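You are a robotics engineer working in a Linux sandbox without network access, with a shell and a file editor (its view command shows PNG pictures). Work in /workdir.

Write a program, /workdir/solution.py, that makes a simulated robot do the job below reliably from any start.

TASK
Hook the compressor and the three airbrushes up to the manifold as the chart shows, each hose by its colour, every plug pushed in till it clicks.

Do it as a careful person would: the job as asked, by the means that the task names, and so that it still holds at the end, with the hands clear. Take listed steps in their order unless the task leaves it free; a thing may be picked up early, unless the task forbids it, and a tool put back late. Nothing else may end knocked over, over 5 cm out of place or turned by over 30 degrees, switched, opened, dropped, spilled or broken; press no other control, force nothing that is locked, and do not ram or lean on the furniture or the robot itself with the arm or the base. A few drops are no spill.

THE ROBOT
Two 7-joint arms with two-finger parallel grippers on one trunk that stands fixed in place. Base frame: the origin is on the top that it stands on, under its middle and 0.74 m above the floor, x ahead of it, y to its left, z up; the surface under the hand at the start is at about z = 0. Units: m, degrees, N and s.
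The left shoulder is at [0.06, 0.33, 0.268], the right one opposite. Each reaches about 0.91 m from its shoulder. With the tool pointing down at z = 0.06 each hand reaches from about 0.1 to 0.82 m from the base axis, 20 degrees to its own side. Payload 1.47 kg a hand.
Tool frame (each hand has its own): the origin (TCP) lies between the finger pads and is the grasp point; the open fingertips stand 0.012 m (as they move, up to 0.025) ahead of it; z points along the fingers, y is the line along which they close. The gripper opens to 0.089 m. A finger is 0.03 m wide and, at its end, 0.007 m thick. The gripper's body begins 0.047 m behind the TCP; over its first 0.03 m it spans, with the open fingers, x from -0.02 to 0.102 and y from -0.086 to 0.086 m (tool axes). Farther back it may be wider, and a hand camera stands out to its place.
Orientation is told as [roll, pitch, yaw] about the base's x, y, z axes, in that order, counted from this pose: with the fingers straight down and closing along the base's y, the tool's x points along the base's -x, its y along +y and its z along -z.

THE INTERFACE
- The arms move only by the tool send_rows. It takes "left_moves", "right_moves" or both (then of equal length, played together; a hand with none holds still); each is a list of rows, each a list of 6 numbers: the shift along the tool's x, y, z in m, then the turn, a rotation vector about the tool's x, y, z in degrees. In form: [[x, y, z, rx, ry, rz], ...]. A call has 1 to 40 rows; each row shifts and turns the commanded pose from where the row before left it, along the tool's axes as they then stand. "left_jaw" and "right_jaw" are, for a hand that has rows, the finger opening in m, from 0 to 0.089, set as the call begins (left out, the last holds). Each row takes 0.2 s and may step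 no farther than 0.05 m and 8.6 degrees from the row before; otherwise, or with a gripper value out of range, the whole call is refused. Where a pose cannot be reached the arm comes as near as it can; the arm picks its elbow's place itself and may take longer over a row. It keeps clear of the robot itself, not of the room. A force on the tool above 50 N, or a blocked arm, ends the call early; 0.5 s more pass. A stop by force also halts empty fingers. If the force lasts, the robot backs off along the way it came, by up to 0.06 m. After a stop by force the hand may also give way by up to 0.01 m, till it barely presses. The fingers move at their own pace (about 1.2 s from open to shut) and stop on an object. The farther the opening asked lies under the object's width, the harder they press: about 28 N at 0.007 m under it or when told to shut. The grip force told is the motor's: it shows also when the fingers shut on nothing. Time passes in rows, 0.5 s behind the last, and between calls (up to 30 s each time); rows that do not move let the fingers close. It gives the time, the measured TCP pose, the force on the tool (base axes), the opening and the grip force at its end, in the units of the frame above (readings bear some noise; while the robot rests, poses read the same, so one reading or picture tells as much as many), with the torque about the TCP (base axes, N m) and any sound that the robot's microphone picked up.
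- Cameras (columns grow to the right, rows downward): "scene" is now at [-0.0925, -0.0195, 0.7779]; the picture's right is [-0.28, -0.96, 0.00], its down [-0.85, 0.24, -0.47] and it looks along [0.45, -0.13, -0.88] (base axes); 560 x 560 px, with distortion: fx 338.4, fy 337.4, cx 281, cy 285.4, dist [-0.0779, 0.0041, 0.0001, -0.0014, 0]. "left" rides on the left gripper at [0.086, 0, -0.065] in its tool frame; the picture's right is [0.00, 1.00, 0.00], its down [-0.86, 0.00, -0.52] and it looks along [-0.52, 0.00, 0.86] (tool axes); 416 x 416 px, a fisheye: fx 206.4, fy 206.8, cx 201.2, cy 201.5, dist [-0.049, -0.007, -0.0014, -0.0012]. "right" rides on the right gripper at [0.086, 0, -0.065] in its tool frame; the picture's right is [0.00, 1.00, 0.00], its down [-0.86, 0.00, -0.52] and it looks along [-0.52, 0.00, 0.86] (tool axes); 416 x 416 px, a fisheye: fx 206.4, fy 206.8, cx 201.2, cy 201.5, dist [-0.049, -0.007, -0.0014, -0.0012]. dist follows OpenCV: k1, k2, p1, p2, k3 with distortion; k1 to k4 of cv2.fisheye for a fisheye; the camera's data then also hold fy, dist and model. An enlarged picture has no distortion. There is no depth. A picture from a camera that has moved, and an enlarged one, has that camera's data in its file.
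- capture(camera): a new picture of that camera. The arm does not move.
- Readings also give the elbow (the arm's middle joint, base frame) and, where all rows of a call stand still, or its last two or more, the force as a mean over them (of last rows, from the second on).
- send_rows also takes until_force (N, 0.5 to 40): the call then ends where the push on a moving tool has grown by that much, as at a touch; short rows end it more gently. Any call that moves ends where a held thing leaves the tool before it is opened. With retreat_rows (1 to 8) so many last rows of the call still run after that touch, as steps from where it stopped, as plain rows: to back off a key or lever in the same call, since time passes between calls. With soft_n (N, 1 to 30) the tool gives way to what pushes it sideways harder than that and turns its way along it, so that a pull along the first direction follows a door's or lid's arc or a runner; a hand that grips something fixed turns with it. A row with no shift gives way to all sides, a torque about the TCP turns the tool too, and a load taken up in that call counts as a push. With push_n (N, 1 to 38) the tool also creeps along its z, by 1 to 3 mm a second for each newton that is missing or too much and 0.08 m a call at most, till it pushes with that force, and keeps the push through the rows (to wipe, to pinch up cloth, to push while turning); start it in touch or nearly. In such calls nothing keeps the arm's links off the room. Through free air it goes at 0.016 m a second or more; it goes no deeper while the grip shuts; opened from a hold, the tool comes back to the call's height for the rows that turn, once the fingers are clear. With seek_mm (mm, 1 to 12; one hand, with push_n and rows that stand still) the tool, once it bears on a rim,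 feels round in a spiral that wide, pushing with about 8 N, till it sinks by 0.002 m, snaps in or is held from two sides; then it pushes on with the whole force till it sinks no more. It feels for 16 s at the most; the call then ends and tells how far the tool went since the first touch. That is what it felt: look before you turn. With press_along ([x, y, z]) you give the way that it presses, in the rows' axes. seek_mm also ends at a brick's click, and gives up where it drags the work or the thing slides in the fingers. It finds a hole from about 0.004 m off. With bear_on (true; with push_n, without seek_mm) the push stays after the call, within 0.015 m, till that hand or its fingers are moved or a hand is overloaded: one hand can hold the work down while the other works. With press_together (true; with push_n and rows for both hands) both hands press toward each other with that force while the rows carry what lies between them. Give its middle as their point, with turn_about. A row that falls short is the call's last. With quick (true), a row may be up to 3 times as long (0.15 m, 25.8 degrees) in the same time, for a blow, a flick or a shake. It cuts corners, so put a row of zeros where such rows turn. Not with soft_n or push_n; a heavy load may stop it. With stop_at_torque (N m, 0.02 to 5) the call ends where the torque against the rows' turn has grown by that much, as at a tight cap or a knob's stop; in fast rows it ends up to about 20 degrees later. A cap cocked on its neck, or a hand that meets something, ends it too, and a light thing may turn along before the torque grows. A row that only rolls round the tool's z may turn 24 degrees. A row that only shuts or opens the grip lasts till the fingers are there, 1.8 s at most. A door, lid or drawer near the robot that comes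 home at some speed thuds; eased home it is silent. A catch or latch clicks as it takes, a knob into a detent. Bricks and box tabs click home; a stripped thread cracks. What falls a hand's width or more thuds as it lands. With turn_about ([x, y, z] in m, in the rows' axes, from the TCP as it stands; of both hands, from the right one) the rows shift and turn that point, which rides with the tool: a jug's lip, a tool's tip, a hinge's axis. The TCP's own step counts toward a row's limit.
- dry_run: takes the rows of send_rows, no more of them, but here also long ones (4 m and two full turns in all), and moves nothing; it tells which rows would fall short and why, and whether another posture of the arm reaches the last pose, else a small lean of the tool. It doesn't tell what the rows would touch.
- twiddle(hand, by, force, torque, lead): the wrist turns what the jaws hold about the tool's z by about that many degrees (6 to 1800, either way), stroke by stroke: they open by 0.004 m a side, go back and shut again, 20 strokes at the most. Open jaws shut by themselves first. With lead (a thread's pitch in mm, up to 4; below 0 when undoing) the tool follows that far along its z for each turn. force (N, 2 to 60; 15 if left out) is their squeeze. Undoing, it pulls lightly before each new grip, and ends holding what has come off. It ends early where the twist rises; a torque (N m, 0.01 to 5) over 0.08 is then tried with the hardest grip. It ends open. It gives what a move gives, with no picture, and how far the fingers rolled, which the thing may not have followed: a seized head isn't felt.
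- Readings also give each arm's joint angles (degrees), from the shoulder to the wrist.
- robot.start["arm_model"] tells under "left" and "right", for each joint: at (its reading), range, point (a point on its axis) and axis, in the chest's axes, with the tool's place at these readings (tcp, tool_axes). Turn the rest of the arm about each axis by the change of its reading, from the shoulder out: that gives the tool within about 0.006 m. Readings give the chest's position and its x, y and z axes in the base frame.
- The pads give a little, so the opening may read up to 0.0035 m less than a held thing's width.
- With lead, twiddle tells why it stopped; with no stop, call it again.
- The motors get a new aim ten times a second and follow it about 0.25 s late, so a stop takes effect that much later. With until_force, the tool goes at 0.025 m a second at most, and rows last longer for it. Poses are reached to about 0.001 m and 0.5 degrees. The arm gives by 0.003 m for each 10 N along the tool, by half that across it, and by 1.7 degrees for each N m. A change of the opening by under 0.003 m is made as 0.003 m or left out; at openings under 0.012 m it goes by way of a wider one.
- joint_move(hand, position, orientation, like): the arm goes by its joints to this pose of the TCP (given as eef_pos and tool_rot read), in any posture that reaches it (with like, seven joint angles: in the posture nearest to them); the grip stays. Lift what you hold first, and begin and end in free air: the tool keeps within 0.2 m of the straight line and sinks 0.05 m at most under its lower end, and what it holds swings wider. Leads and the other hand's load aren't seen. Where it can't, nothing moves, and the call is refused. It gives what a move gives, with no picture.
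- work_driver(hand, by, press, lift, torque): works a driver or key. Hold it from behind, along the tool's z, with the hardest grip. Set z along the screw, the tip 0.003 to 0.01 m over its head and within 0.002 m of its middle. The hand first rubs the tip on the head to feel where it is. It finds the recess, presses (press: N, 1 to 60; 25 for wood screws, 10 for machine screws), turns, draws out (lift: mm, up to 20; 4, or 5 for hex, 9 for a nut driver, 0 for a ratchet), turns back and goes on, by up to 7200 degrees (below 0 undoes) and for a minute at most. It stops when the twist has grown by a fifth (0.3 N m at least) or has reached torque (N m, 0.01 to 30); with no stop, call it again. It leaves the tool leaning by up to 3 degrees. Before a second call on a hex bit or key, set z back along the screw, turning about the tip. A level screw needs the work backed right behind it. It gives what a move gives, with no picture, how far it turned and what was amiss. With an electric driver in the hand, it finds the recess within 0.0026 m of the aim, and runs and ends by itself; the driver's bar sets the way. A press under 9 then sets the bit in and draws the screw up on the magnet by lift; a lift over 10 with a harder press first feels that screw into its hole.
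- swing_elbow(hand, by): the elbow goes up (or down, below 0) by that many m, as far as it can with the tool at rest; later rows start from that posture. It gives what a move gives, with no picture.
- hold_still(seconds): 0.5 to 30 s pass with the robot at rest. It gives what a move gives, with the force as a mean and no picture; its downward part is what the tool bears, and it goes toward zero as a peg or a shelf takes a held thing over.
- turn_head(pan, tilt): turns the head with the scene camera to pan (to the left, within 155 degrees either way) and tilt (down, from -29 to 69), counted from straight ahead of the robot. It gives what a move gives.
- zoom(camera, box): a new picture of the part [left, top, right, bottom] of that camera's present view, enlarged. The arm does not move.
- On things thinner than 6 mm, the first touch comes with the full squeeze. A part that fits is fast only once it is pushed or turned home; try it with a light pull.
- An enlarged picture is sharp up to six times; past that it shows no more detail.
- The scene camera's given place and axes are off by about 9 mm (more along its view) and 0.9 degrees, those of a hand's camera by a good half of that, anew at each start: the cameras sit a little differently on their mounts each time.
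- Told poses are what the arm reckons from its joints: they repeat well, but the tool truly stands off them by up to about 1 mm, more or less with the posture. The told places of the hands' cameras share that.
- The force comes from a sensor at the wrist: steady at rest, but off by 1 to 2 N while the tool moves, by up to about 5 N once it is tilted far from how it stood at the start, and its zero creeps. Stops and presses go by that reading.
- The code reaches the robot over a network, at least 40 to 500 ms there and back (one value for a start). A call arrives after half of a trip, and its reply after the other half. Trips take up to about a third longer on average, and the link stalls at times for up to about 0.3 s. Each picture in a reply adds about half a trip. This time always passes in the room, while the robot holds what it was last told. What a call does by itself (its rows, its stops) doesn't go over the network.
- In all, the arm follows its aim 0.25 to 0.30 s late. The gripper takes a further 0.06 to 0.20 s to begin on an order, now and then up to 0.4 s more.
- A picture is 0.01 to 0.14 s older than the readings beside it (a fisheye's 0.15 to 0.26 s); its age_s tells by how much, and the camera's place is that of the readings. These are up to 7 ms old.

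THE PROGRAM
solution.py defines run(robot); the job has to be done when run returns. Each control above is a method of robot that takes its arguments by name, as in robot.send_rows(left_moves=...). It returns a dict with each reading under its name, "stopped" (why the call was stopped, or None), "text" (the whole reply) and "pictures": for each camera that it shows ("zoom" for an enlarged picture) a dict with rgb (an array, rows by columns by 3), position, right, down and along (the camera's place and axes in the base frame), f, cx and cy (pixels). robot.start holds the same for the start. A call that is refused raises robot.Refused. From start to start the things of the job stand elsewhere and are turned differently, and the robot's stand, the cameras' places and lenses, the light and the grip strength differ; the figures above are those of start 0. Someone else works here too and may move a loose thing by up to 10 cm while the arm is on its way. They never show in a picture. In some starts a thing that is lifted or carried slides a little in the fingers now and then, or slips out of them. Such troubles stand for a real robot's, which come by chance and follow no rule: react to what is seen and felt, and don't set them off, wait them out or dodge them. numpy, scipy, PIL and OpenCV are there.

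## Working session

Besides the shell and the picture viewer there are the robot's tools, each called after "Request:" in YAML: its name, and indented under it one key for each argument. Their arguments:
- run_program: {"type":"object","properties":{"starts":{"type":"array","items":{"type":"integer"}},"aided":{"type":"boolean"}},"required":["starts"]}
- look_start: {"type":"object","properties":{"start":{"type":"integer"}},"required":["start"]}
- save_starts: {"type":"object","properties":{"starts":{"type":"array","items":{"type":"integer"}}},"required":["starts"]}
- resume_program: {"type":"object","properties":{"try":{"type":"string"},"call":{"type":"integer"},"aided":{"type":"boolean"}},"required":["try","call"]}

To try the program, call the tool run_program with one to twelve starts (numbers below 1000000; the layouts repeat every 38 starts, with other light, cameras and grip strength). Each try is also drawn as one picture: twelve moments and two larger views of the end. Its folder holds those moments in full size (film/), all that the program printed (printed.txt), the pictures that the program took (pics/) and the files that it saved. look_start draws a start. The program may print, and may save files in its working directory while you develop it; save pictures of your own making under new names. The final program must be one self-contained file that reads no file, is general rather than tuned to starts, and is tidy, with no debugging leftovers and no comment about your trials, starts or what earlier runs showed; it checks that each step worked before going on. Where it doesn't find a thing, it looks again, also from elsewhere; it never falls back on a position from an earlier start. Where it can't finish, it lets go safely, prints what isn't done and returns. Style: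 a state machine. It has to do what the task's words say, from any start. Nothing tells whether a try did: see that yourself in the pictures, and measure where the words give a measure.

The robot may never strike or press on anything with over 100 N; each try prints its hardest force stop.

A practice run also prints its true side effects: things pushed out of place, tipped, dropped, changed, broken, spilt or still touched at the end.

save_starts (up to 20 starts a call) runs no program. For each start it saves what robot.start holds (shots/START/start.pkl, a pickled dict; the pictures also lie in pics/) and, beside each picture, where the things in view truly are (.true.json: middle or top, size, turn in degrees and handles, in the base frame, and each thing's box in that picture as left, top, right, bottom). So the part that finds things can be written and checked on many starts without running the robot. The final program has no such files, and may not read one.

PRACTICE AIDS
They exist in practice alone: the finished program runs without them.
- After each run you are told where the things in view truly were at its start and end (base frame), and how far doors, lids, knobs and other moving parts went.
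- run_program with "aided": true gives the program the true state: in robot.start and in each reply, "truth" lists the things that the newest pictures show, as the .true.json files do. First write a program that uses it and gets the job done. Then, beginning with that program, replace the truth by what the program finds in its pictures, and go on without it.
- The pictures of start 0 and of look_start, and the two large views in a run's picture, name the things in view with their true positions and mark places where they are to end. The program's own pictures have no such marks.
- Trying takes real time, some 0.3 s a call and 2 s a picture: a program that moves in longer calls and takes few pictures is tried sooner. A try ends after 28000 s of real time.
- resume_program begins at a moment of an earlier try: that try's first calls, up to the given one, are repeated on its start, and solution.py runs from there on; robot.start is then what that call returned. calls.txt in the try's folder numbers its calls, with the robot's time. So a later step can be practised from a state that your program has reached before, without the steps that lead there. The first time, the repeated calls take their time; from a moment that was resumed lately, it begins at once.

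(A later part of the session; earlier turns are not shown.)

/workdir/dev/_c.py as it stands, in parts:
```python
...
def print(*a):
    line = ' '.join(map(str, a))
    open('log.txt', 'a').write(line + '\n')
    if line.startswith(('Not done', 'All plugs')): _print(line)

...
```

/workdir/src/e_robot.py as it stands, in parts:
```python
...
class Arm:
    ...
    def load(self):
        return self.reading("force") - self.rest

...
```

```bash
cd /workdir && grep -n -B3 -A14 "CHAOS slide \[ 0.0034" runs/039_start38044/log.txt | cut -c1-200; echo; grep -n -B4 -A8 "send_rows 619" runs/039_start190131/log.txt | cut -c1-200; cat dev/pics.py; awk '$0~/ 5[5-9][0-9]\./ || $0~/ 6[0-4][0-9]\./' runs/039_start190131/calls.txt | head -5
```

```text
16-manifold IN: the black plug is in
17-    relaxed [ 0.  1. -3.]
18-    drift left [-10.   0.  10.  -0.   0.   0.  -0.] err 0.001 [0.45 0.14 0.15] t406
19:  CHAOS slide [ 0.0034  0.     -0.0035]
20-    fit -5.7 -2.1 1.8 | -4.5 -12.4 s0.60 hole -4.5 -1.0 l0.73 lean [0. 0. 0.] left TRUE 2.3 0.4 -3.2 t0
21-    fit 0.5 0.5 -0.0 | -1.0 1.2 s0.60 hole 0.1 0.3 l0.73 lean [ -0. -12.   0.] left TRUE 9.1 1.3 -2.5 t12
22-    push -7.3/-0,-0,-0 -4.5/2,2,2 -3.6/12,1,-3 -3.2/14,0,-4 -3.1/15,-0,-5 [] grip 27.8 15.1
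23-    push -1.6/3,1,1 0.3/7,2,1 1.1/12,0,-1 1.1/13,1,-1 1.6/15,1,-2 [] grip 27.7 15.1
24-    push -2.7/6,0,-0 -2.1/11,1,-1 -1.9/12,1,0 -1.8/14,1,-0 -1.7/16,0,-1 [] grip 28.0 14.9
25-    push -0.6/2,2,0 0.4/11,1,-5 0.7/14,-1,-6 0.8/15,-1,-6 [] grip 27.6 14.9
26-    push -2.0/5,-1,-1 0.7/4,-0,4 1.4/11,-2,-0 1.6/13,-2,-1 1.8/16,-3,-2 [] grip 27.9 14.9
27-    push -2.6/6,-0,-1 0.2/5,4,1 0.8/11,3,-2 1.2/14,2,-3 1.3/15,3,-3 [] grip 27.6 14.9
28-    push -0.6/3,-2,-0 0.6/9,-3,-2 1.0/13,-3,-4 1.1/14,-4,-4 1.1/14,-3,-4 1.3/16,-4,-4 [] grip 27.6 14.9
29-    push -2.5/6,0,-1 -2.4/12,-0,-2 -2.4/15,-1,-3 [] grip 28.1 14.9
30-insert: the plug doesn't find the hole
31-  fetch compressor [0.462 0.319] 45: left hose l0.06 lean(0, 0) at [0.421 0.281] 43 to [0.406 0.281] 78 h0.10 -> [0.417 0.336] 78 c0.10 t528
32-    drift left [-10.  -0.  10.  -0.   0.   0.  -0.] err 0.001 [0.45 0.14 0.15] t603
33-  CHAOS slide [ 0.0045  0.     -0.0044]

35-    push 16.0/18,-1,-2 ['snap'] grip 26.9 14.8
36-port 3: the blue plug is in
37-    relaxed [-1. -0.  0.]
38-  fetch port 2 [0.315 0.277] 87: left hose l0.06 lean(0, 0) at [0.319 0.221] 91 to [0.334 0.311] 89 h0.10 -> [0.335 0.367] 89 c0.12 t592
39:   [send_rows 619] stopped in row 18 (left hand): the force on the tool changed by as much as was asked; the commanded pose now l []
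40-   [creep 621] at [0.329 0.302 0.101] for [0.334 0.339 0.101] force [ 2.1 -1.4 -0.4] width 0.0049
41-fetch: the left hand was held up on its way, or lost its load
42-   [send_rows 623] stopped in row 8 (left hand): the force on the tool changed by as much as was asked; the commanded pose now li []
43-   [creep 624] at [0.33  0.301 0.114] for [0.329 0.302 0.15 ] force [ 0.7 -0.9 -0.2] width 0.0049
44-   [send_rows 636] stopped in row 13 (left hand): the force on the tool changed by as much as was asked; the commanded pose now l []
45-  fetch port 2 [0.334 0.357] 85: left hose l0.23 lean(0, 0) at [0.316 0.128] 87 to [ 0.346 -0.007] 84 h0.10 -> [0.346 0.223] 96 c0.96 t651
46-  fetch port 2 [0.343 0.225] 94: right hose l0.31 lean(0, 0) at [ 0.347 -0.086] -99 to [ 0.272 -0.206] -67 h0.10 -> [0.294 0.084] 69 c0.27 t701
47-    drift right [ 61.  20. -78.   5. -65. -19.  44.] err 0.001 [ 0.27 -0.21  0.05] t734
# python3 dev/pics.py cols size run:n,n,n-m ...
import sys, json
sys.path.insert(0,'dev'); from data import *; from util import *
ims=[];labs=[]
for spec in sys.argv[3:]:
    run,ns=spec.split(':'); want=set()
    for p in ns.split(','):
        a=p.split('-'); want|=set(range(int(a[0]),int(a[-1])+1))
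    d='runs/%s/pics/'%run
    for f in sorted((f for f in os.listdir(d) if f.endswith('.json') and 'true' not in f),key=lambda f:int(f.split('_')[0])):
        n=int(f.split('_')[0])
        if n in want: ims.append(cv2.imread(d+f.replace('json','png'))); labs.append('%s %s'%(run[9:],f[:-5]))
print(len(ims)); sheet(ims,'v/a.png',cols=int(sys.argv[1]),size=int(sys.argv[2]),labels=labs,bgr=True)
379 550.0 s send_rows
380 552.1 s send_rows
381 555.9 s send_rows
382 556.9 s send_rows
383 557.0 s zoom
```

```bash
cd /workdir && awk '$2>=590 && $2<=652' runs/039_start190131/calls.txt | tr '\n' ';'; echo; ls runs/039_start190131/ runs/039_start190131/film; head -c 600 runs/039_start190131/printed.txt
```

```text
404 590.2 s joint_move;405 591.6 s joint_move;406 591.7 s capture;407 591.8 s zoom;408 592.2 s zoom;409 592.3 s zoom;410 592.4 s zoom;411 593.0 s zoom;412 593.1 s zoom;413 593.2 s zoom;414 593.4 s zoom;415 593.5 s zoom;416 593.6 s zoom;417 597.8 s send_rows;418 599.1 s joint_move;419 600.3 s joint_move;420 603.9 s send_rows;421 604.0 s zoom;422 606.4 s send_rows;423 609.0 s send_rows;424 610.4 s send_rows;425 612.5 s send_rows;426 615.1 s send_rows;427 619.2 s send_rows;428 620.6 s send_rows;429 623.0 s send_rows;430 624.4 s send_rows;431 628.6 s send_rows;432 630.2 s send_rows;433 633.2 s send_rows;434 636.4 s send_rows;435 638.2 s send_rows;436 645.2 s send_rows;437 646.5 s send_rows;438 649.1 s send_rows;439 650.6 s joint_move;440 650.7 s capture;441 650.9 s zoom;442 651.2 s zoom;443 651.3 s zoom;444 651.4 s zoom;445 652.0 s zoom;
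runs/039_start190131/:
aim01.pkl
aim02.pkl
aim03.pkl
aim04.pkl
aim05.pkl
aim06.pkl
aim07.pkl
aim08.pkl
calls.txt
film
film.png
log.txt
pics
printed.txt
solution.py

runs/039_start190131/film:
00_0s.png
01_88s.png
02_180s.png
03_415s.png
04_586s.png
05_793s.png
06_958s.png
07_1231s.png
08_1304s.png
09_1488s.png
10_1606s.png
11_1699s.png
All plugs have clicked in.
```

```bash
cd /workdir && cat > solution.py <<'EOF'
import numpy as np
from scipy.spatial.transform import Rotation
def axes(r): return Rotation.from_euler('xyz', r, degrees=True).as_matrix() @ np.diag([-1.,1,-1])
def show(r):
    print(r['left_eef_pos'], r['left_tool_rot'], 'F', r['left_force'], 'T', r['left_torque'], r['left_joint angles'], r['left_elbow'], (r.get('stopped') or '')[:20])
def run(robot):
    r = robot.start; show(r)
    goal = np.array([0.334, 0.339, 0.101]); p = np.array(r['left_eef_pos']); n = 8
    for i in range(n):
        d = axes(r['left_tool_rot']).T @ (goal - p) / n / 3
        r = robot.send_rows(left_moves=[list(d) + [0, 0, 0]] * 3, until_force=15); show(r)
        if i == 5: robot.capture(camera='scene')
    robot.capture(camera='scene')
    for i in range(4):
        r = robot.send_rows(left_moves=[[0, 0, -0.005, 0, 0, 0]] * 3, until_force=15); show(r)
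EOF
```

```text
(no output)
```

Request:
resume_program:
  try: "039_start190131"
  call: 426
  aided: true

```text
start 190131: the program ran to its end; ended at 630 s after 14 calls; force stops 0; side effects: air black hose is still touched; air pink hose is still touched; picture: runs/040_start190131/film.png
truly, at the start (base frame, m): black airbrush hose middle [0.414, 0.048, 0.004]; black hose plug middle [0.447, 0.269, 0.007], turned -8.0 degrees; black hose plug middle [0.383, -0.173, 0.007], turned -8.0 degrees; pink airbrush hose middle [0.316, -0.02, 0.004]; pink hose plug middle [0.314, 0.278, 0.007], turned 0.0 degrees; pink hose plug middle [0.319, -0.318, 0.007], turned 0.0 degrees; blue airbrush hose middle [0.271, -0.127, 0.004]; blue hose plug middle [0.252, 0.17, 0.007], turned 4.0 degrees; blue hose plug middle [0.291, -0.424, 0.007], turned 4.0 degrees; teal airbrush hose middle [0.214, -0.106, 0.003]; teal hose plug middle [0.217, 0.237, 0.007], turned -1.0 degrees; teal hose plug middle [0.21, -0.449, 0.007], turned -1.0 degrees; blue airbrush middle [0.468, -0.255, 0.103], turned -90.0 degrees; pink airbrush middle [0.468, -0.17, 0.103], turned -90.0 degrees; hook-up chart middle [0.623, -0.129, 0.188], turned -86.0 degrees; teal airbrush middle [0.468, -0.34, 0.103], turned -90.0 degrees
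truly, at the end (base frame, m): black airbrush hose middle [0.373, 0.272, 0.1]; black hose plug middle [0.493, 0.283, 0.056], turned -104.0 degrees; black hose plug middle [0.414, 0.136, 0.055], turned 86.0 degrees; pink airbrush hose middle [0.339, 0.103, 0.049]; pink hose plug middle [0.339, 0.379, 0.13], turned -19.0 degrees; pink hose plug middle [0.318, -0.185, 0.007], turned -5.0 degrees; blue airbrush hose middle [0.246, -0.207, 0.019]; blue hose plug middle [0.414, -0.045, 0.055], turned -91.0 degrees; blue hose plug middle [0.306, -0.45, 0.007], turned -139.0 degrees; teal airbrush hose middle [0.213, -0.106, 0.003]; teal hose plug middle [0.217, 0.237, 0.007], turned -1.0 degrees; teal hose plug middle [0.21, -0.449, 0.007], turned -1.0 degrees; bench compressor middle [0.597, 0.26, 0.061], turned -102.0 degrees; teal airbrush middle [0.468, -0.34, 0.103], turned -90.0 degrees; blue airbrush middle [0.468, -0.255, 0.103], turned -90.0 degrees; pink airbrush middle [0.468, -0.17, 0.103], turned -90.0 degrees
[0.3188, 0.2411, 0.1015] [-0.3, 0.4, 93.4] F [0.1, -0.2, -0.3] T [0.02, -0.02, -0.02] [20.8, -27.8, -2.3, 166.0, -1.3, 41.4, -66.9] [-0.024, 0.3642, 0.552] 
[0.3206, 0.2536, 0.1007] [-0.2, 0.4, 93.4] F [0.3, -0.6, -0.3] T [0.05, 0.03, -0.02] [19.5, -28.2, -3.8, 166.4, -2.3, 41.4, -68.8] [-0.0258, 0.3641, 0.551] 
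[0.3229, 0.2653, 0.1012] [-0.2, 0.4, 93.4] F [0.4, -0.6, -0.1] T [0.04, 0.05, -0.01] [18.2, -28.5, -5.2, 166.5, -3.3, 41.6, -70.6] [-0.0268, 0.364, 0.5508] 
[0.3247, 0.2777, 0.1004] [-0.2, 0.4, 93.4] F [0.7, -0.5, -0.2] T [-0.01, 0.04, -0.02] [16.8, -28.6, -6.7, 166.6, -4.3, 41.5, -72.5] [-0.0289, 0.363, 0.5501] 
[0.3272, 0.2899, 0.1008] [-0.2, 0.4, 93.4] F [1.0, -1.0, 0.0] T [0.0, -0.01, -0.02] [15.4, -28.7, -8.2, 166.6, -5.4, 41.7, -74.4] [-0.0301, 0.3631, 0.55] 
[0.3299, 0.3014, 0.1008] [-0.4, 0.5, 93.4] F [2.4, -2.3, -0.4] T [0.03, -0.03, -0.06] [14.2, -28.5, -9.7, 166.4, -6.3, 41.5, -76.3] [-0.029, 0.362, 0.55] 
[0.3334, 0.3127, 0.1014] [-0.6, 0.6, 93.2] F [5.2, -4.7, -1.2] T [-0.03, -0.01, -0.09] [13.1, -28.3, -11.1, 166.1, -7.2, 41.3, -78.2] [-0.029, 0.3609, 0.5501] 
[0.3368, 0.3239, 0.1017] [-0.9, 0.8, 93.1] F [9.4, -11.4, -3.1] T [-0.15, -0.11, -0.09] [11.9, -27.9, -12.6, 165.8, -7.9, 40.9, -80.2] [-0.028, 0.3599, 0.5511] 
[0.342, 0.3292, 0.1011] [-1.3, 1.3, 93.2] F [5.6, -12.5, -2.5] T [-0.12, -0.07, 0.13] [11.7, -26.9, -13.9, 165.2, -7.8, 39.9, -81.7] [-0.0228, 0.3601, 0.552] stopped in row 3 (le
[0.3431, 0.3277, 0.1162] [-1.6, 1.5, 93.0] F [9.8, -17.3, -5.5] T [-0.29, -0.1, 0.11] [11.7, -29.6, -13.5, 164.2, -7.6, 43.3, -81.6] [-0.036, 0.362, 0.5479] 
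[0.3419, 0.3261, 0.1293] [-1.6, 1.6, 93.2] F [12.6, -23.6, -9.8] T [-0.32, -0.21, 0.24] [11.7, -32.1, -13.0, 163.3, -7.3, 46.6, -81.3] [-0.0469, 0.3641, 0.544] 
[0.3419, 0.3247, 0.1416] [-1.6, 1.9, 93.3] F [15.9, -30.4, -15.1] T [-0.44, -0.32, 0.34] [11.8, -33.8, -12.6, 162.2, -6.9, 49.4, -81.0] [-0.0559, 0.3661, 0.54] 
[0.3414, 0.3226, 0.1537] [-1.8, 2.3, 93.6] F [19.6, -37.4, -21.9] T [-0.64, -0.47, 0.48] [12.0, -35.7, -12.2, 161.2, -6.4, 52.1, -80.7] [-0.064, 0.368, 0.536]
```

View /workdir/runs/040_start190131/film.png

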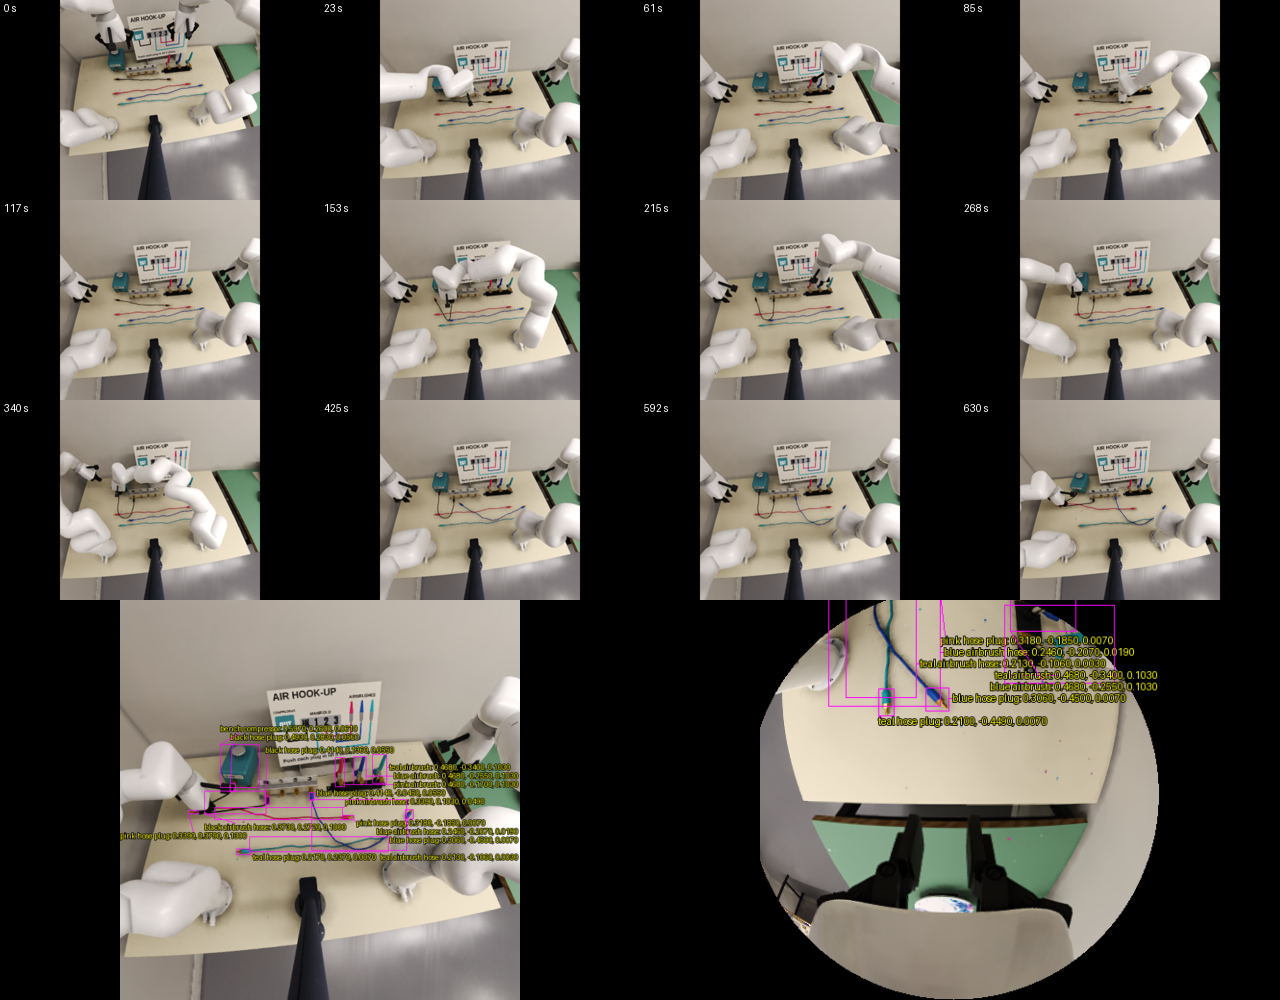

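```bash
cd /workdir && for f in runs/039_start190131/pics/*.json; do python3 - "$f" <<'EOF'
import json,sys
f=sys.argv[1]
if 'true' in f: sys.exit()
n=int(f.split('/')[-1].split('_')[0])
if 85<=n<=125:
    d=json.load(open(f)); print(f.split('/')[-1], [round(x,2) for x in d['position']], end='; ')
EOF
done
```

```text
090_zoom.json [0.41, -0.02, 0.18]; 112_scene.json [-0.09, -0.01, 0.78]; 113_zoom.json [-0.09, -0.01, 0.78]; 114_zoom.json [-0.09, -0.01, 0.78]; 115_zoom.json [-0.09, -0.01, 0.78]; 116_zoom.json [-0.09, -0.01, 0.78]; 117_zoom.json [0.33, -0.44, 0.35]; 118_zoom.json [0.33, -0.44, 0.35]; 119_zoom.json [0.33, -0.44, 0.35]; 120_zoom.json [0.33, -0.44, 0.35]; 121_zoom.json [0.33, -0.44, 0.35]; 122_zoom.json [0.33, -0.44, 0.35]; 
```

```bash
cd /workdir && cat src/a_geometry.py src/b_colour.py
```

```text
"""Hooks a compressor and three airbrushes up to a manifold, as the chart on the bench shows."""
import collections
import contextlib
import copy
import functools
import itertools
import math

import cv2
import numpy as np
from scipy import ndimage
from scipy.optimize import least_squares
from scipy.spatial.transform import Rotation

HANDS = ("left", "right")
UP = np.array([0.0, 0.0, 1.0])
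TOOL_DOWN = np.diag([-1.0, 1.0, -1.0])
ELBOW_RANGE = (20.0, 174.0)


# ---------------------------------------------------------------- geometry

def unit(v):
    v = np.asarray(v, float)
    return v / np.linalg.norm(v, axis=-1, keepdims=True)


def heading(yaw):
    angle = np.radians(yaw)
    return np.stack([np.cos(angle), np.sin(angle), 0 * angle], -1)


def yaw_of(v):
    return math.degrees(math.atan2(v[1], v[0]))


def wrap(angle, middle=0.0):
    return (angle - middle + 180.0) % 360.0 - 180.0 + middle


def level_axes(yaw):
    """Rows: the heading, the way to its left, and up."""
    return np.array([heading(yaw), heading(yaw + 90), UP])


def turn(vector):
    """Matrix of a rotation vector given in radians."""
    return cv2.Rodrigues(np.asarray(vector, float))[0]


def tool_axes(roll=0.0, pitch=0.0, yaw=0.0):
    return Rotation.from_euler("xyz", [roll, pitch, yaw], degrees=True).as_matrix() @ TOOL_DOWN


def tool_angles(axes):
    return Rotation.from_matrix(axes @ TOOL_DOWN).as_euler("xyz", degrees=True)


class Pose(collections.namedtuple("Pose", "place yaw lean", defaults=[np.zeros(3)])):
    """A tool pose: the fingers point down at a yaw that counts whole turns, then lean by a rotation vector."""

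    @property
    def axes(self):
        return turn(np.radians(self.lean)) @ tool_axes(yaw=self.yaw)

    def shifted(self, shift):
        return self._replace(place=self.place + shift)

    def at_height(self, z):
        return self.shifted((z - self.place[2]) * UP)

    def drawn_back(self, by):
        return self.shifted(-by * self.axes[:, 2])

    def drawn_up(self, z):
        """Drawn back along the fingers till it is at least so high."""
        return self.drawn_back(max(z - self.place[2], 0) / -self.axes[2, 2])

    def drawn_aside(self, by):
        """Drawn back on the level, the way that the hand leans."""
        return self.shifted(-by * unit(self.axes[:, 2] * [1, 1, 0]))

    def toward(self, other, share):
        return Pose(*(mine + share * (theirs - mine) for mine, theirs in zip(self, other)))


class View:
    """A picture with the camera that took it."""

    def __init__(self, picture):
        self.rgb = picture.get("rgb")
        self.place = np.array(picture["position"], float)
        u, _, vt = np.linalg.svd(np.array([picture["right"], picture["down"], picture["along"]], float).T)
        self.axes = u @ vt
        self.focal = np.array([picture["f"], picture.get("fy", picture["f"])], float)
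        self.centre = np.array([picture["cx"], picture["cy"]], float)
        self.model = picture.get("model")
        self.dist = np.array(picture.get("dist", ()), float)

    def paint(self):
        return paint_of(self.rgb)

    def moved(self, rotation, shift):
        """The same picture, with the camera carried by x -> rotation x + shift."""
        other = copy.copy(self)
        other.place = rotation @ self.place + shift
        other.axes = rotation @ self.axes
        return other

    def project(self, points):
        c = (np.asarray(points, float) - self.place) @ self.axes
        if self.model == "fisheye":
            r = np.hypot(c[..., 0], c[..., 1]) + 1e-12
            t = np.arctan2(r, c[..., 2])
            gain = t * np.polyval(np.r_[self.dist[::-1], 1.0], t * t) / r
            return c[..., :2] * gain[..., None] * self.focal + self.centre
        x, y = (c[..., i] / np.maximum(c[..., 2], 1e-4) for i in (0, 1))
        if self.dist.size:
            k1, k2, p1, p2, k3 = self.dist
            r2 = np.minimum(x * x + y * y, 3.0)
            gain = 1 + r2 * (k1 + r2 * (k2 + r2 * k3))
            x, y = (x * gain + 2 * p1 * x * y + p2 * (r2 + 2 * x * x),
                    y * gain + p1 * (r2 + 2 * y * y) + 2 * p2 * x * y)
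        return np.stack([x, y], -1) * self.focal + self.centre

    def rays(self, pixels):
        pixels = np.asarray(pixels, float)
        flat = ((pixels - self.centre) / self.focal).reshape(-1, 1, 2)
        if self.model == "fisheye":
            flat = cv2.fisheye.undistortPoints(flat, np.eye(3), self.dist)
        elif self.dist.size:
            flat = cv2.undistortPoints(flat, np.eye(3), self.dist)
        rays = unit(np.c_[flat.reshape(-1, 2), np.ones(len(flat))]) @ self.axes.T
        return rays.reshape(pixels.shape[:-1] + (3,))

    def at_height(self, pixels, z):
        rays = self.rays(pixels)
        return self.place + rays * ((z - self.place[2]) / rays[..., 2])[..., None]

    def shows(self, points, layers):
        """The paint at these points; nought where the picture doesn't reach."""
        return sample(self.paint[..., layers], self.project(points))

    def covers(self, points):
        pixels = self.project(points)
        return np.all((pixels > 1) & (pixels < len(self.rgb) - 2), -1)

    def scale(self, points):
        """Pixels to the metre at these points."""
        depth = (np.asarray(points) - self.place) @ self.axes[:, 2]
        return self.focal[0] / np.where(depth > 1e-3, depth, np.inf)


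class Chain:
    """Kinematics of one arm."""

    def __init__(self, model, chest):
        self.zero = np.radians(model["at"])
        self.limits = np.array(model["range"], float)
        self.limits[3] = np.clip(ELBOW_RANGE, *self.limits[3])
        self.points = np.array(model["point"]) + chest
        self.axes = unit(model["axis"])
        self.tcp = np.array(model["tcp"]) + chest
        self.tool = np.array(model["tool_axes"]).T
        self.side = np.sign(self.points[0, 1])
        self.shoulder = self.points[1]
        self.foot = np.array([np.r_[self.shoulder[:2], z, 0.06] for z in np.arange(0.0, self.shoulder[2], 0.04)])

    def frames(self, joints):
        """Point and axis of each joint, and the tool's place and axes."""
        rotation, shift = np.eye(3), np.zeros(3)
        points, axes = np.empty((7, 3)), np.empty((7, 3))
        for i, angle in enumerate(np.radians(joints) - self.zero):
            points[i] = rotation @ self.points[i] + shift
            axes[i] = rotation @ self.axes[i]
            rotation = rotation @ turn(self.axes[i] * angle)
            shift = points[i] - rotation @ self.points[i]
        return points, axes, rotation @ self.tcp + shift, rotation @ self.tool

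    def solve(self, place, axes, seed, held):
        """Joint angles near the seed that reach the pose while one joint is held, or None."""
        joints = np.array(seed, float)
        free = [i for i in range(7) if i != held]
        for _ in range(25):
            points, spins, tcp, tool = self.frames(joints)
            error = np.r_[place - tcp, 0.2 * cv2.Rodrigues(axes @ tool.T)[0].ravel()]
            if np.linalg.norm(error) < 5e-4:
                return joints
            jacobian = np.c_[np.cross(spins, tcp - points), 0.2 * spins].T[:, free]
            step = np.degrees(jacobian.T @ np.linalg.solve(jacobian @ jacobian.T + 1e-4 * np.eye(6), error))
            joints[free] += step * min(1.0, 25.0 / max(np.abs(step).max(), 1e-9))
        return None

    def postures(self, place, yaw, axes):
        """Postures that reach a pose, from the one with the elbow on top outward, each with its swing.

        The last joint counts the whole turn that the yaw tells, so it may lie beyond its range.
        """
        bearing = yaw_of(place - 0.25 * axes[:, 2] - self.shoulder)
        seed = [-self.side * bearing, 10.0, 0.0, 125.0, 0.0, 45.0, -180.0 + self.side * (yaw - bearing)]
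        first = self.solve(place, axes, seed, 2)
        if first is None:
            return []
        found = [(0.0, first)]
        for way in (-1, 1):
            joints = first
            for swing in range(10, 70, 10):
                joints = self.solve(place, axes, joints + np.eye(7)[6] * 10 * way, 6)
                if joints is None:
                    break
                found.append((swing, joints))
        return found

    def reaches(self, pose):
        return any(self.slack(joints) > 0 for _, joints in self.postures(pose.place, pose.yaw, pose.axes))

    def slack(self, joints):
        """Degrees left to the nearest joint limit."""
        return float(np.minimum(joints - self.limits[:, 0], self.limits[:, 1] - joints).min())

    def balls(self, joints):
        """Spheres (x, y, z, radius) that hold the arm from its shoulder to its flange."""
        points, axes, tcp, tool = self.frames(joints)
        shoulder, elbow, wrist, flange = points[1], points[3], points[4], points[6]
        balls = []
        for share, bulge in ((0.0, 0.075), (0.3, 0.07), (0.6, 0.02), (0.85, 0.0)):
            middle = shoulder + share * (points[2] - shoulder)
            balls += [np.r_[middle + sign * bulge * axes[1], 0.055] for sign in (-1, 1)]
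        for share, bulge in ((0.0, 0.085), (0.2, 0.08), (0.4, 0.04), (0.6, 0.0), (0.8, 0.02), (1.0, 0.03)):
            middle = elbow + share * (wrist - elbow)
            spin = axes[3] if share < 0.5 else axes[5]
            balls += [np.r_[middle + sign * bulge * spin, 0.055] for sign in (-1, 1)]
        balls += [np.r_[flange - back * tool[:, 2], 0.05] for back in (0.0, 0.05, 0.1)]
        return np.array(balls)


def tip_reach(opening):
    """How far the fingertips stand ahead of the TCP."""
    return math.sqrt(0.055 ** 2 - (opening / 2 - 0.009) ** 2) - 0.030


def gripper_balls(place, axes, opening):
    """Spheres (x, y, z, radius) that hold the gripper and its camera."""
    half, tip = opening / 2, tip_reach(opening)
    finger = [(x, half + 0.0035, tip - back, 0.0035) for x in (-0.0115, 0.0, 0.0115) for back in (0.0035, 0.015)]
    finger += [(x, half + out, tip - back, radius) for x in (-0.009, 0.009)
               for out, back, radius in ((0.007, 0.027, 0.007), (0.007, 0.038, 0.007), (0.016, 0.05, 0.009),
                                         (0.026, 0.063, 0.009), (0.039, 0.073, 0.009))]
    finger += [(0.0, 0.036, -0.062, 0.02), (0.0, 0.02, -0.1, 0.036)]
    body = [(0.0, 0.0, -0.067, 0.022), (0.0, 0.0, -0.14, 0.042),
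            (0.086, 0.0, -0.068, 0.022), (0.073, 0.0, -0.1, 0.018), (0.055, 0.0, -0.135, 0.018)]
    balls = np.array(finger + [(x, -y, z, r) for x, y, z, r in finger] + body)
    return np.c_[balls[:, :3] @ axes.T + place, balls[:, 3]]


class Box:
    """An upright box, given by its spans in a frame that is turned about the vertical."""

    def __init__(self, origin, yaw, along, across, height):
        self.origin = np.array([origin[0], origin[1], 0.0])
        self.axes = level_axes(yaw).T
        self.low, self.high = np.array([along, across, height], float).T

    def distances(self, points):
        """How far the points lie outside; below nought for those within."""
        local = (points - self.origin) @ self.axes
        out = np.maximum(self.low - local, local - self.high)
        return np.linalg.norm(np.maximum(out, 0), axis=-1) + np.minimum(out.max(-1), 0)


def distances_to(boxes, points):
    return np.min([box.distances(points) for box in boxes], 0)


def least_gap(boxes, balls):
    return float((distances_to(boxes, balls[:, :3]) - balls[:, 3]).min())


def gap_between(balls, others):
    apart = np.linalg.norm(balls[:, None, :3] - others[None, :, :3], axis=2)
    return float((apart - balls[:, None, 3] - others[None, :, 3]).min())


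# ---------------------------------------------------------------- colours

BLACK, PINK, BLUE, TEAL, BRASS, LIGHT, WARM, DARK = range(8)
NAMES = ("black", "pink", "blue", "teal")
HUES = {PINK: (343, 18, 28), BLUE: (227, 12, 19), TEAL: (192, 16, 22), BRASS: (38, 18, 30)}


def ramp(value, start, end):
    return np.clip((value - start) / (end - start), 0.0, 1.0)


def paint_of(rgb):
    """For each pixel how much it is of each hose colour and of brass, how light, warm and dark it is."""
    sample = rgb[::4, ::4].reshape(-1, 3).astype(np.float32) + 1
    top = sample.max(1)
    pale = (sample.min(1) > 0.55 * top) & (top > 60)
    white = np.median(sample[pale & (top >= np.median(top[pale]))], 0) if pale.any() else np.full(3, 160.0)
    even = (cv2.GaussianBlur(rgb.astype(np.float32), (0, 0), 0.6) / white).astype(np.float32)
    hue, depth, light = cv2.split(cv2.cvtColor(even, cv2.COLOR_RGB2HSV))
    vivid = ramp(depth, 0.3, 0.55) * ramp(depth * light, 0.05, 0.11)
    paint = np.empty(rgb.shape[:2] + (8,), np.float32)
    paint[..., BLACK] = ramp(light, 0.38, 0.24) * (1 - vivid)
    for layer, (middle, inner, outer) in HUES.items():
        paint[..., layer] = vivid * ramp(np.abs(wrap(hue - middle)), outer, inner)
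    paint[..., LIGHT] = light
    paint[..., WARM] = (even[..., 0] - even[..., 2]) / (light + 0.1)
    paint[..., DARK] = 1 - np.sqrt(light)
    return paint


def sample(image, pixels):
    """Values of an image between its pixels; nought beyond its border."""
    flat = np.asarray(pixels, np.float32).reshape(-1, 2)
    grid = np.resize(flat, (-(-len(flat) // 1024), 1024, 2))
    layers = image.reshape(image.shape[:2] + (-1,))
    values = [cv2.remap(np.ascontiguousarray(layers[..., i]), grid, None, cv2.INTER_LINEAR).ravel()[:len(flat)]
              for i in range(layers.shape[2])]
    return np.stack(values, -1).reshape(np.shape(pixels)[:-1] + image.shape[2:])


def grid(*spans):
    """All combinations of the spans' values, one to a row."""
    return np.stack(np.meshgrid(*spans, indexing="ij"), -1).reshape(-1, len(spans))


def span(reach, step):
    return np.arange(-reach, reach + step / 2, step)


def fit_outline(view, outline, guess, spread, shifts, blur):
    """Fits a thing's edges to a picture; gives its parameters and the share of the edges that were seen.

    outline(parameters) gives points on the edges, the way out of the thing at each, and the picture's layer
    that fades there. The first three parameters shift the thing; the best of the given shifts starts the fit,
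    which then looks for the edges within blur metres.
    """
    def in_picture(parameters):
        points, out, layers = outline(parameters)
        pixels = view.project(points)
        return points, pixels, unit(view.project(points + 1e-4 * out) - pixels), layers

    def along_normals(pixels, offsets):
        spots = pixels[..., None, :] + offsets[:, None] * normals[:, None]
        values = np.zeros(spots.shape[:-1], np.float32)
        for layer in set(layers):
            values[..., layers == layer, :] = sample(view.paint[..., layer], spots[..., layers == layer, :, :])
        return values

    def misfit(parameters):
        away = ((view.project(outline(parameters)[0]) - edges) * normals).sum(1) * seen / (scale * reach / 3)
        return np.r_[away / (1 + away ** 2) ** 0.35, (parameters - guess) / spread]

    guess = np.array(guess, float)
    fitted = guess.copy()
    points, _, normals, layers = in_picture(fitted)
    scale = view.scale(points.mean(0))
    inside_out = along_normals(view.project(points + shifts[:, None]), scale * blur * np.array([-0.6, 0.6]))
    fitted[:3] += shifts[(inside_out @ [1.0, -1.0]).sum(1).argmax()]
    for reach in (blur, blur / 2, blur / 3):
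        _, pixels, normals, layers = in_picture(fitted)
        offsets = span(scale * reach + 1.5, 0.25)
        fade = -ndimage.gaussian_filter1d(along_normals(pixels, offsets), 4, axis=1, order=1)
        seen = (fade.max(1) > 0.018) & (fade.argmax(1) % (len(offsets) - 1) > 0)
        edges = pixels + offsets[fade.argmax(1), None] * normals
        result = least_squares(misfit, fitted, x_scale=spread, max_nfev=15)
        fitted = result.x
    return fitted, float(np.mean(seen & (np.abs(result.fun[:len(seen)]) < 1.2)))


def polygon_edges(corners, pairs, normal, count):
    """Points along these edges, each with the way to its right as seen against the normal."""
    starts, ends = corners[pairs[:, 0]], corners[pairs[:, 1]]
    points = starts[:, None] + np.linspace(0.2, 0.8, count)[:, None] * (ends - starts)[:, None]
    return points.reshape(-1, 3), np.repeat(unit(np.cross(ends - starts, normal)), count, 0)
```

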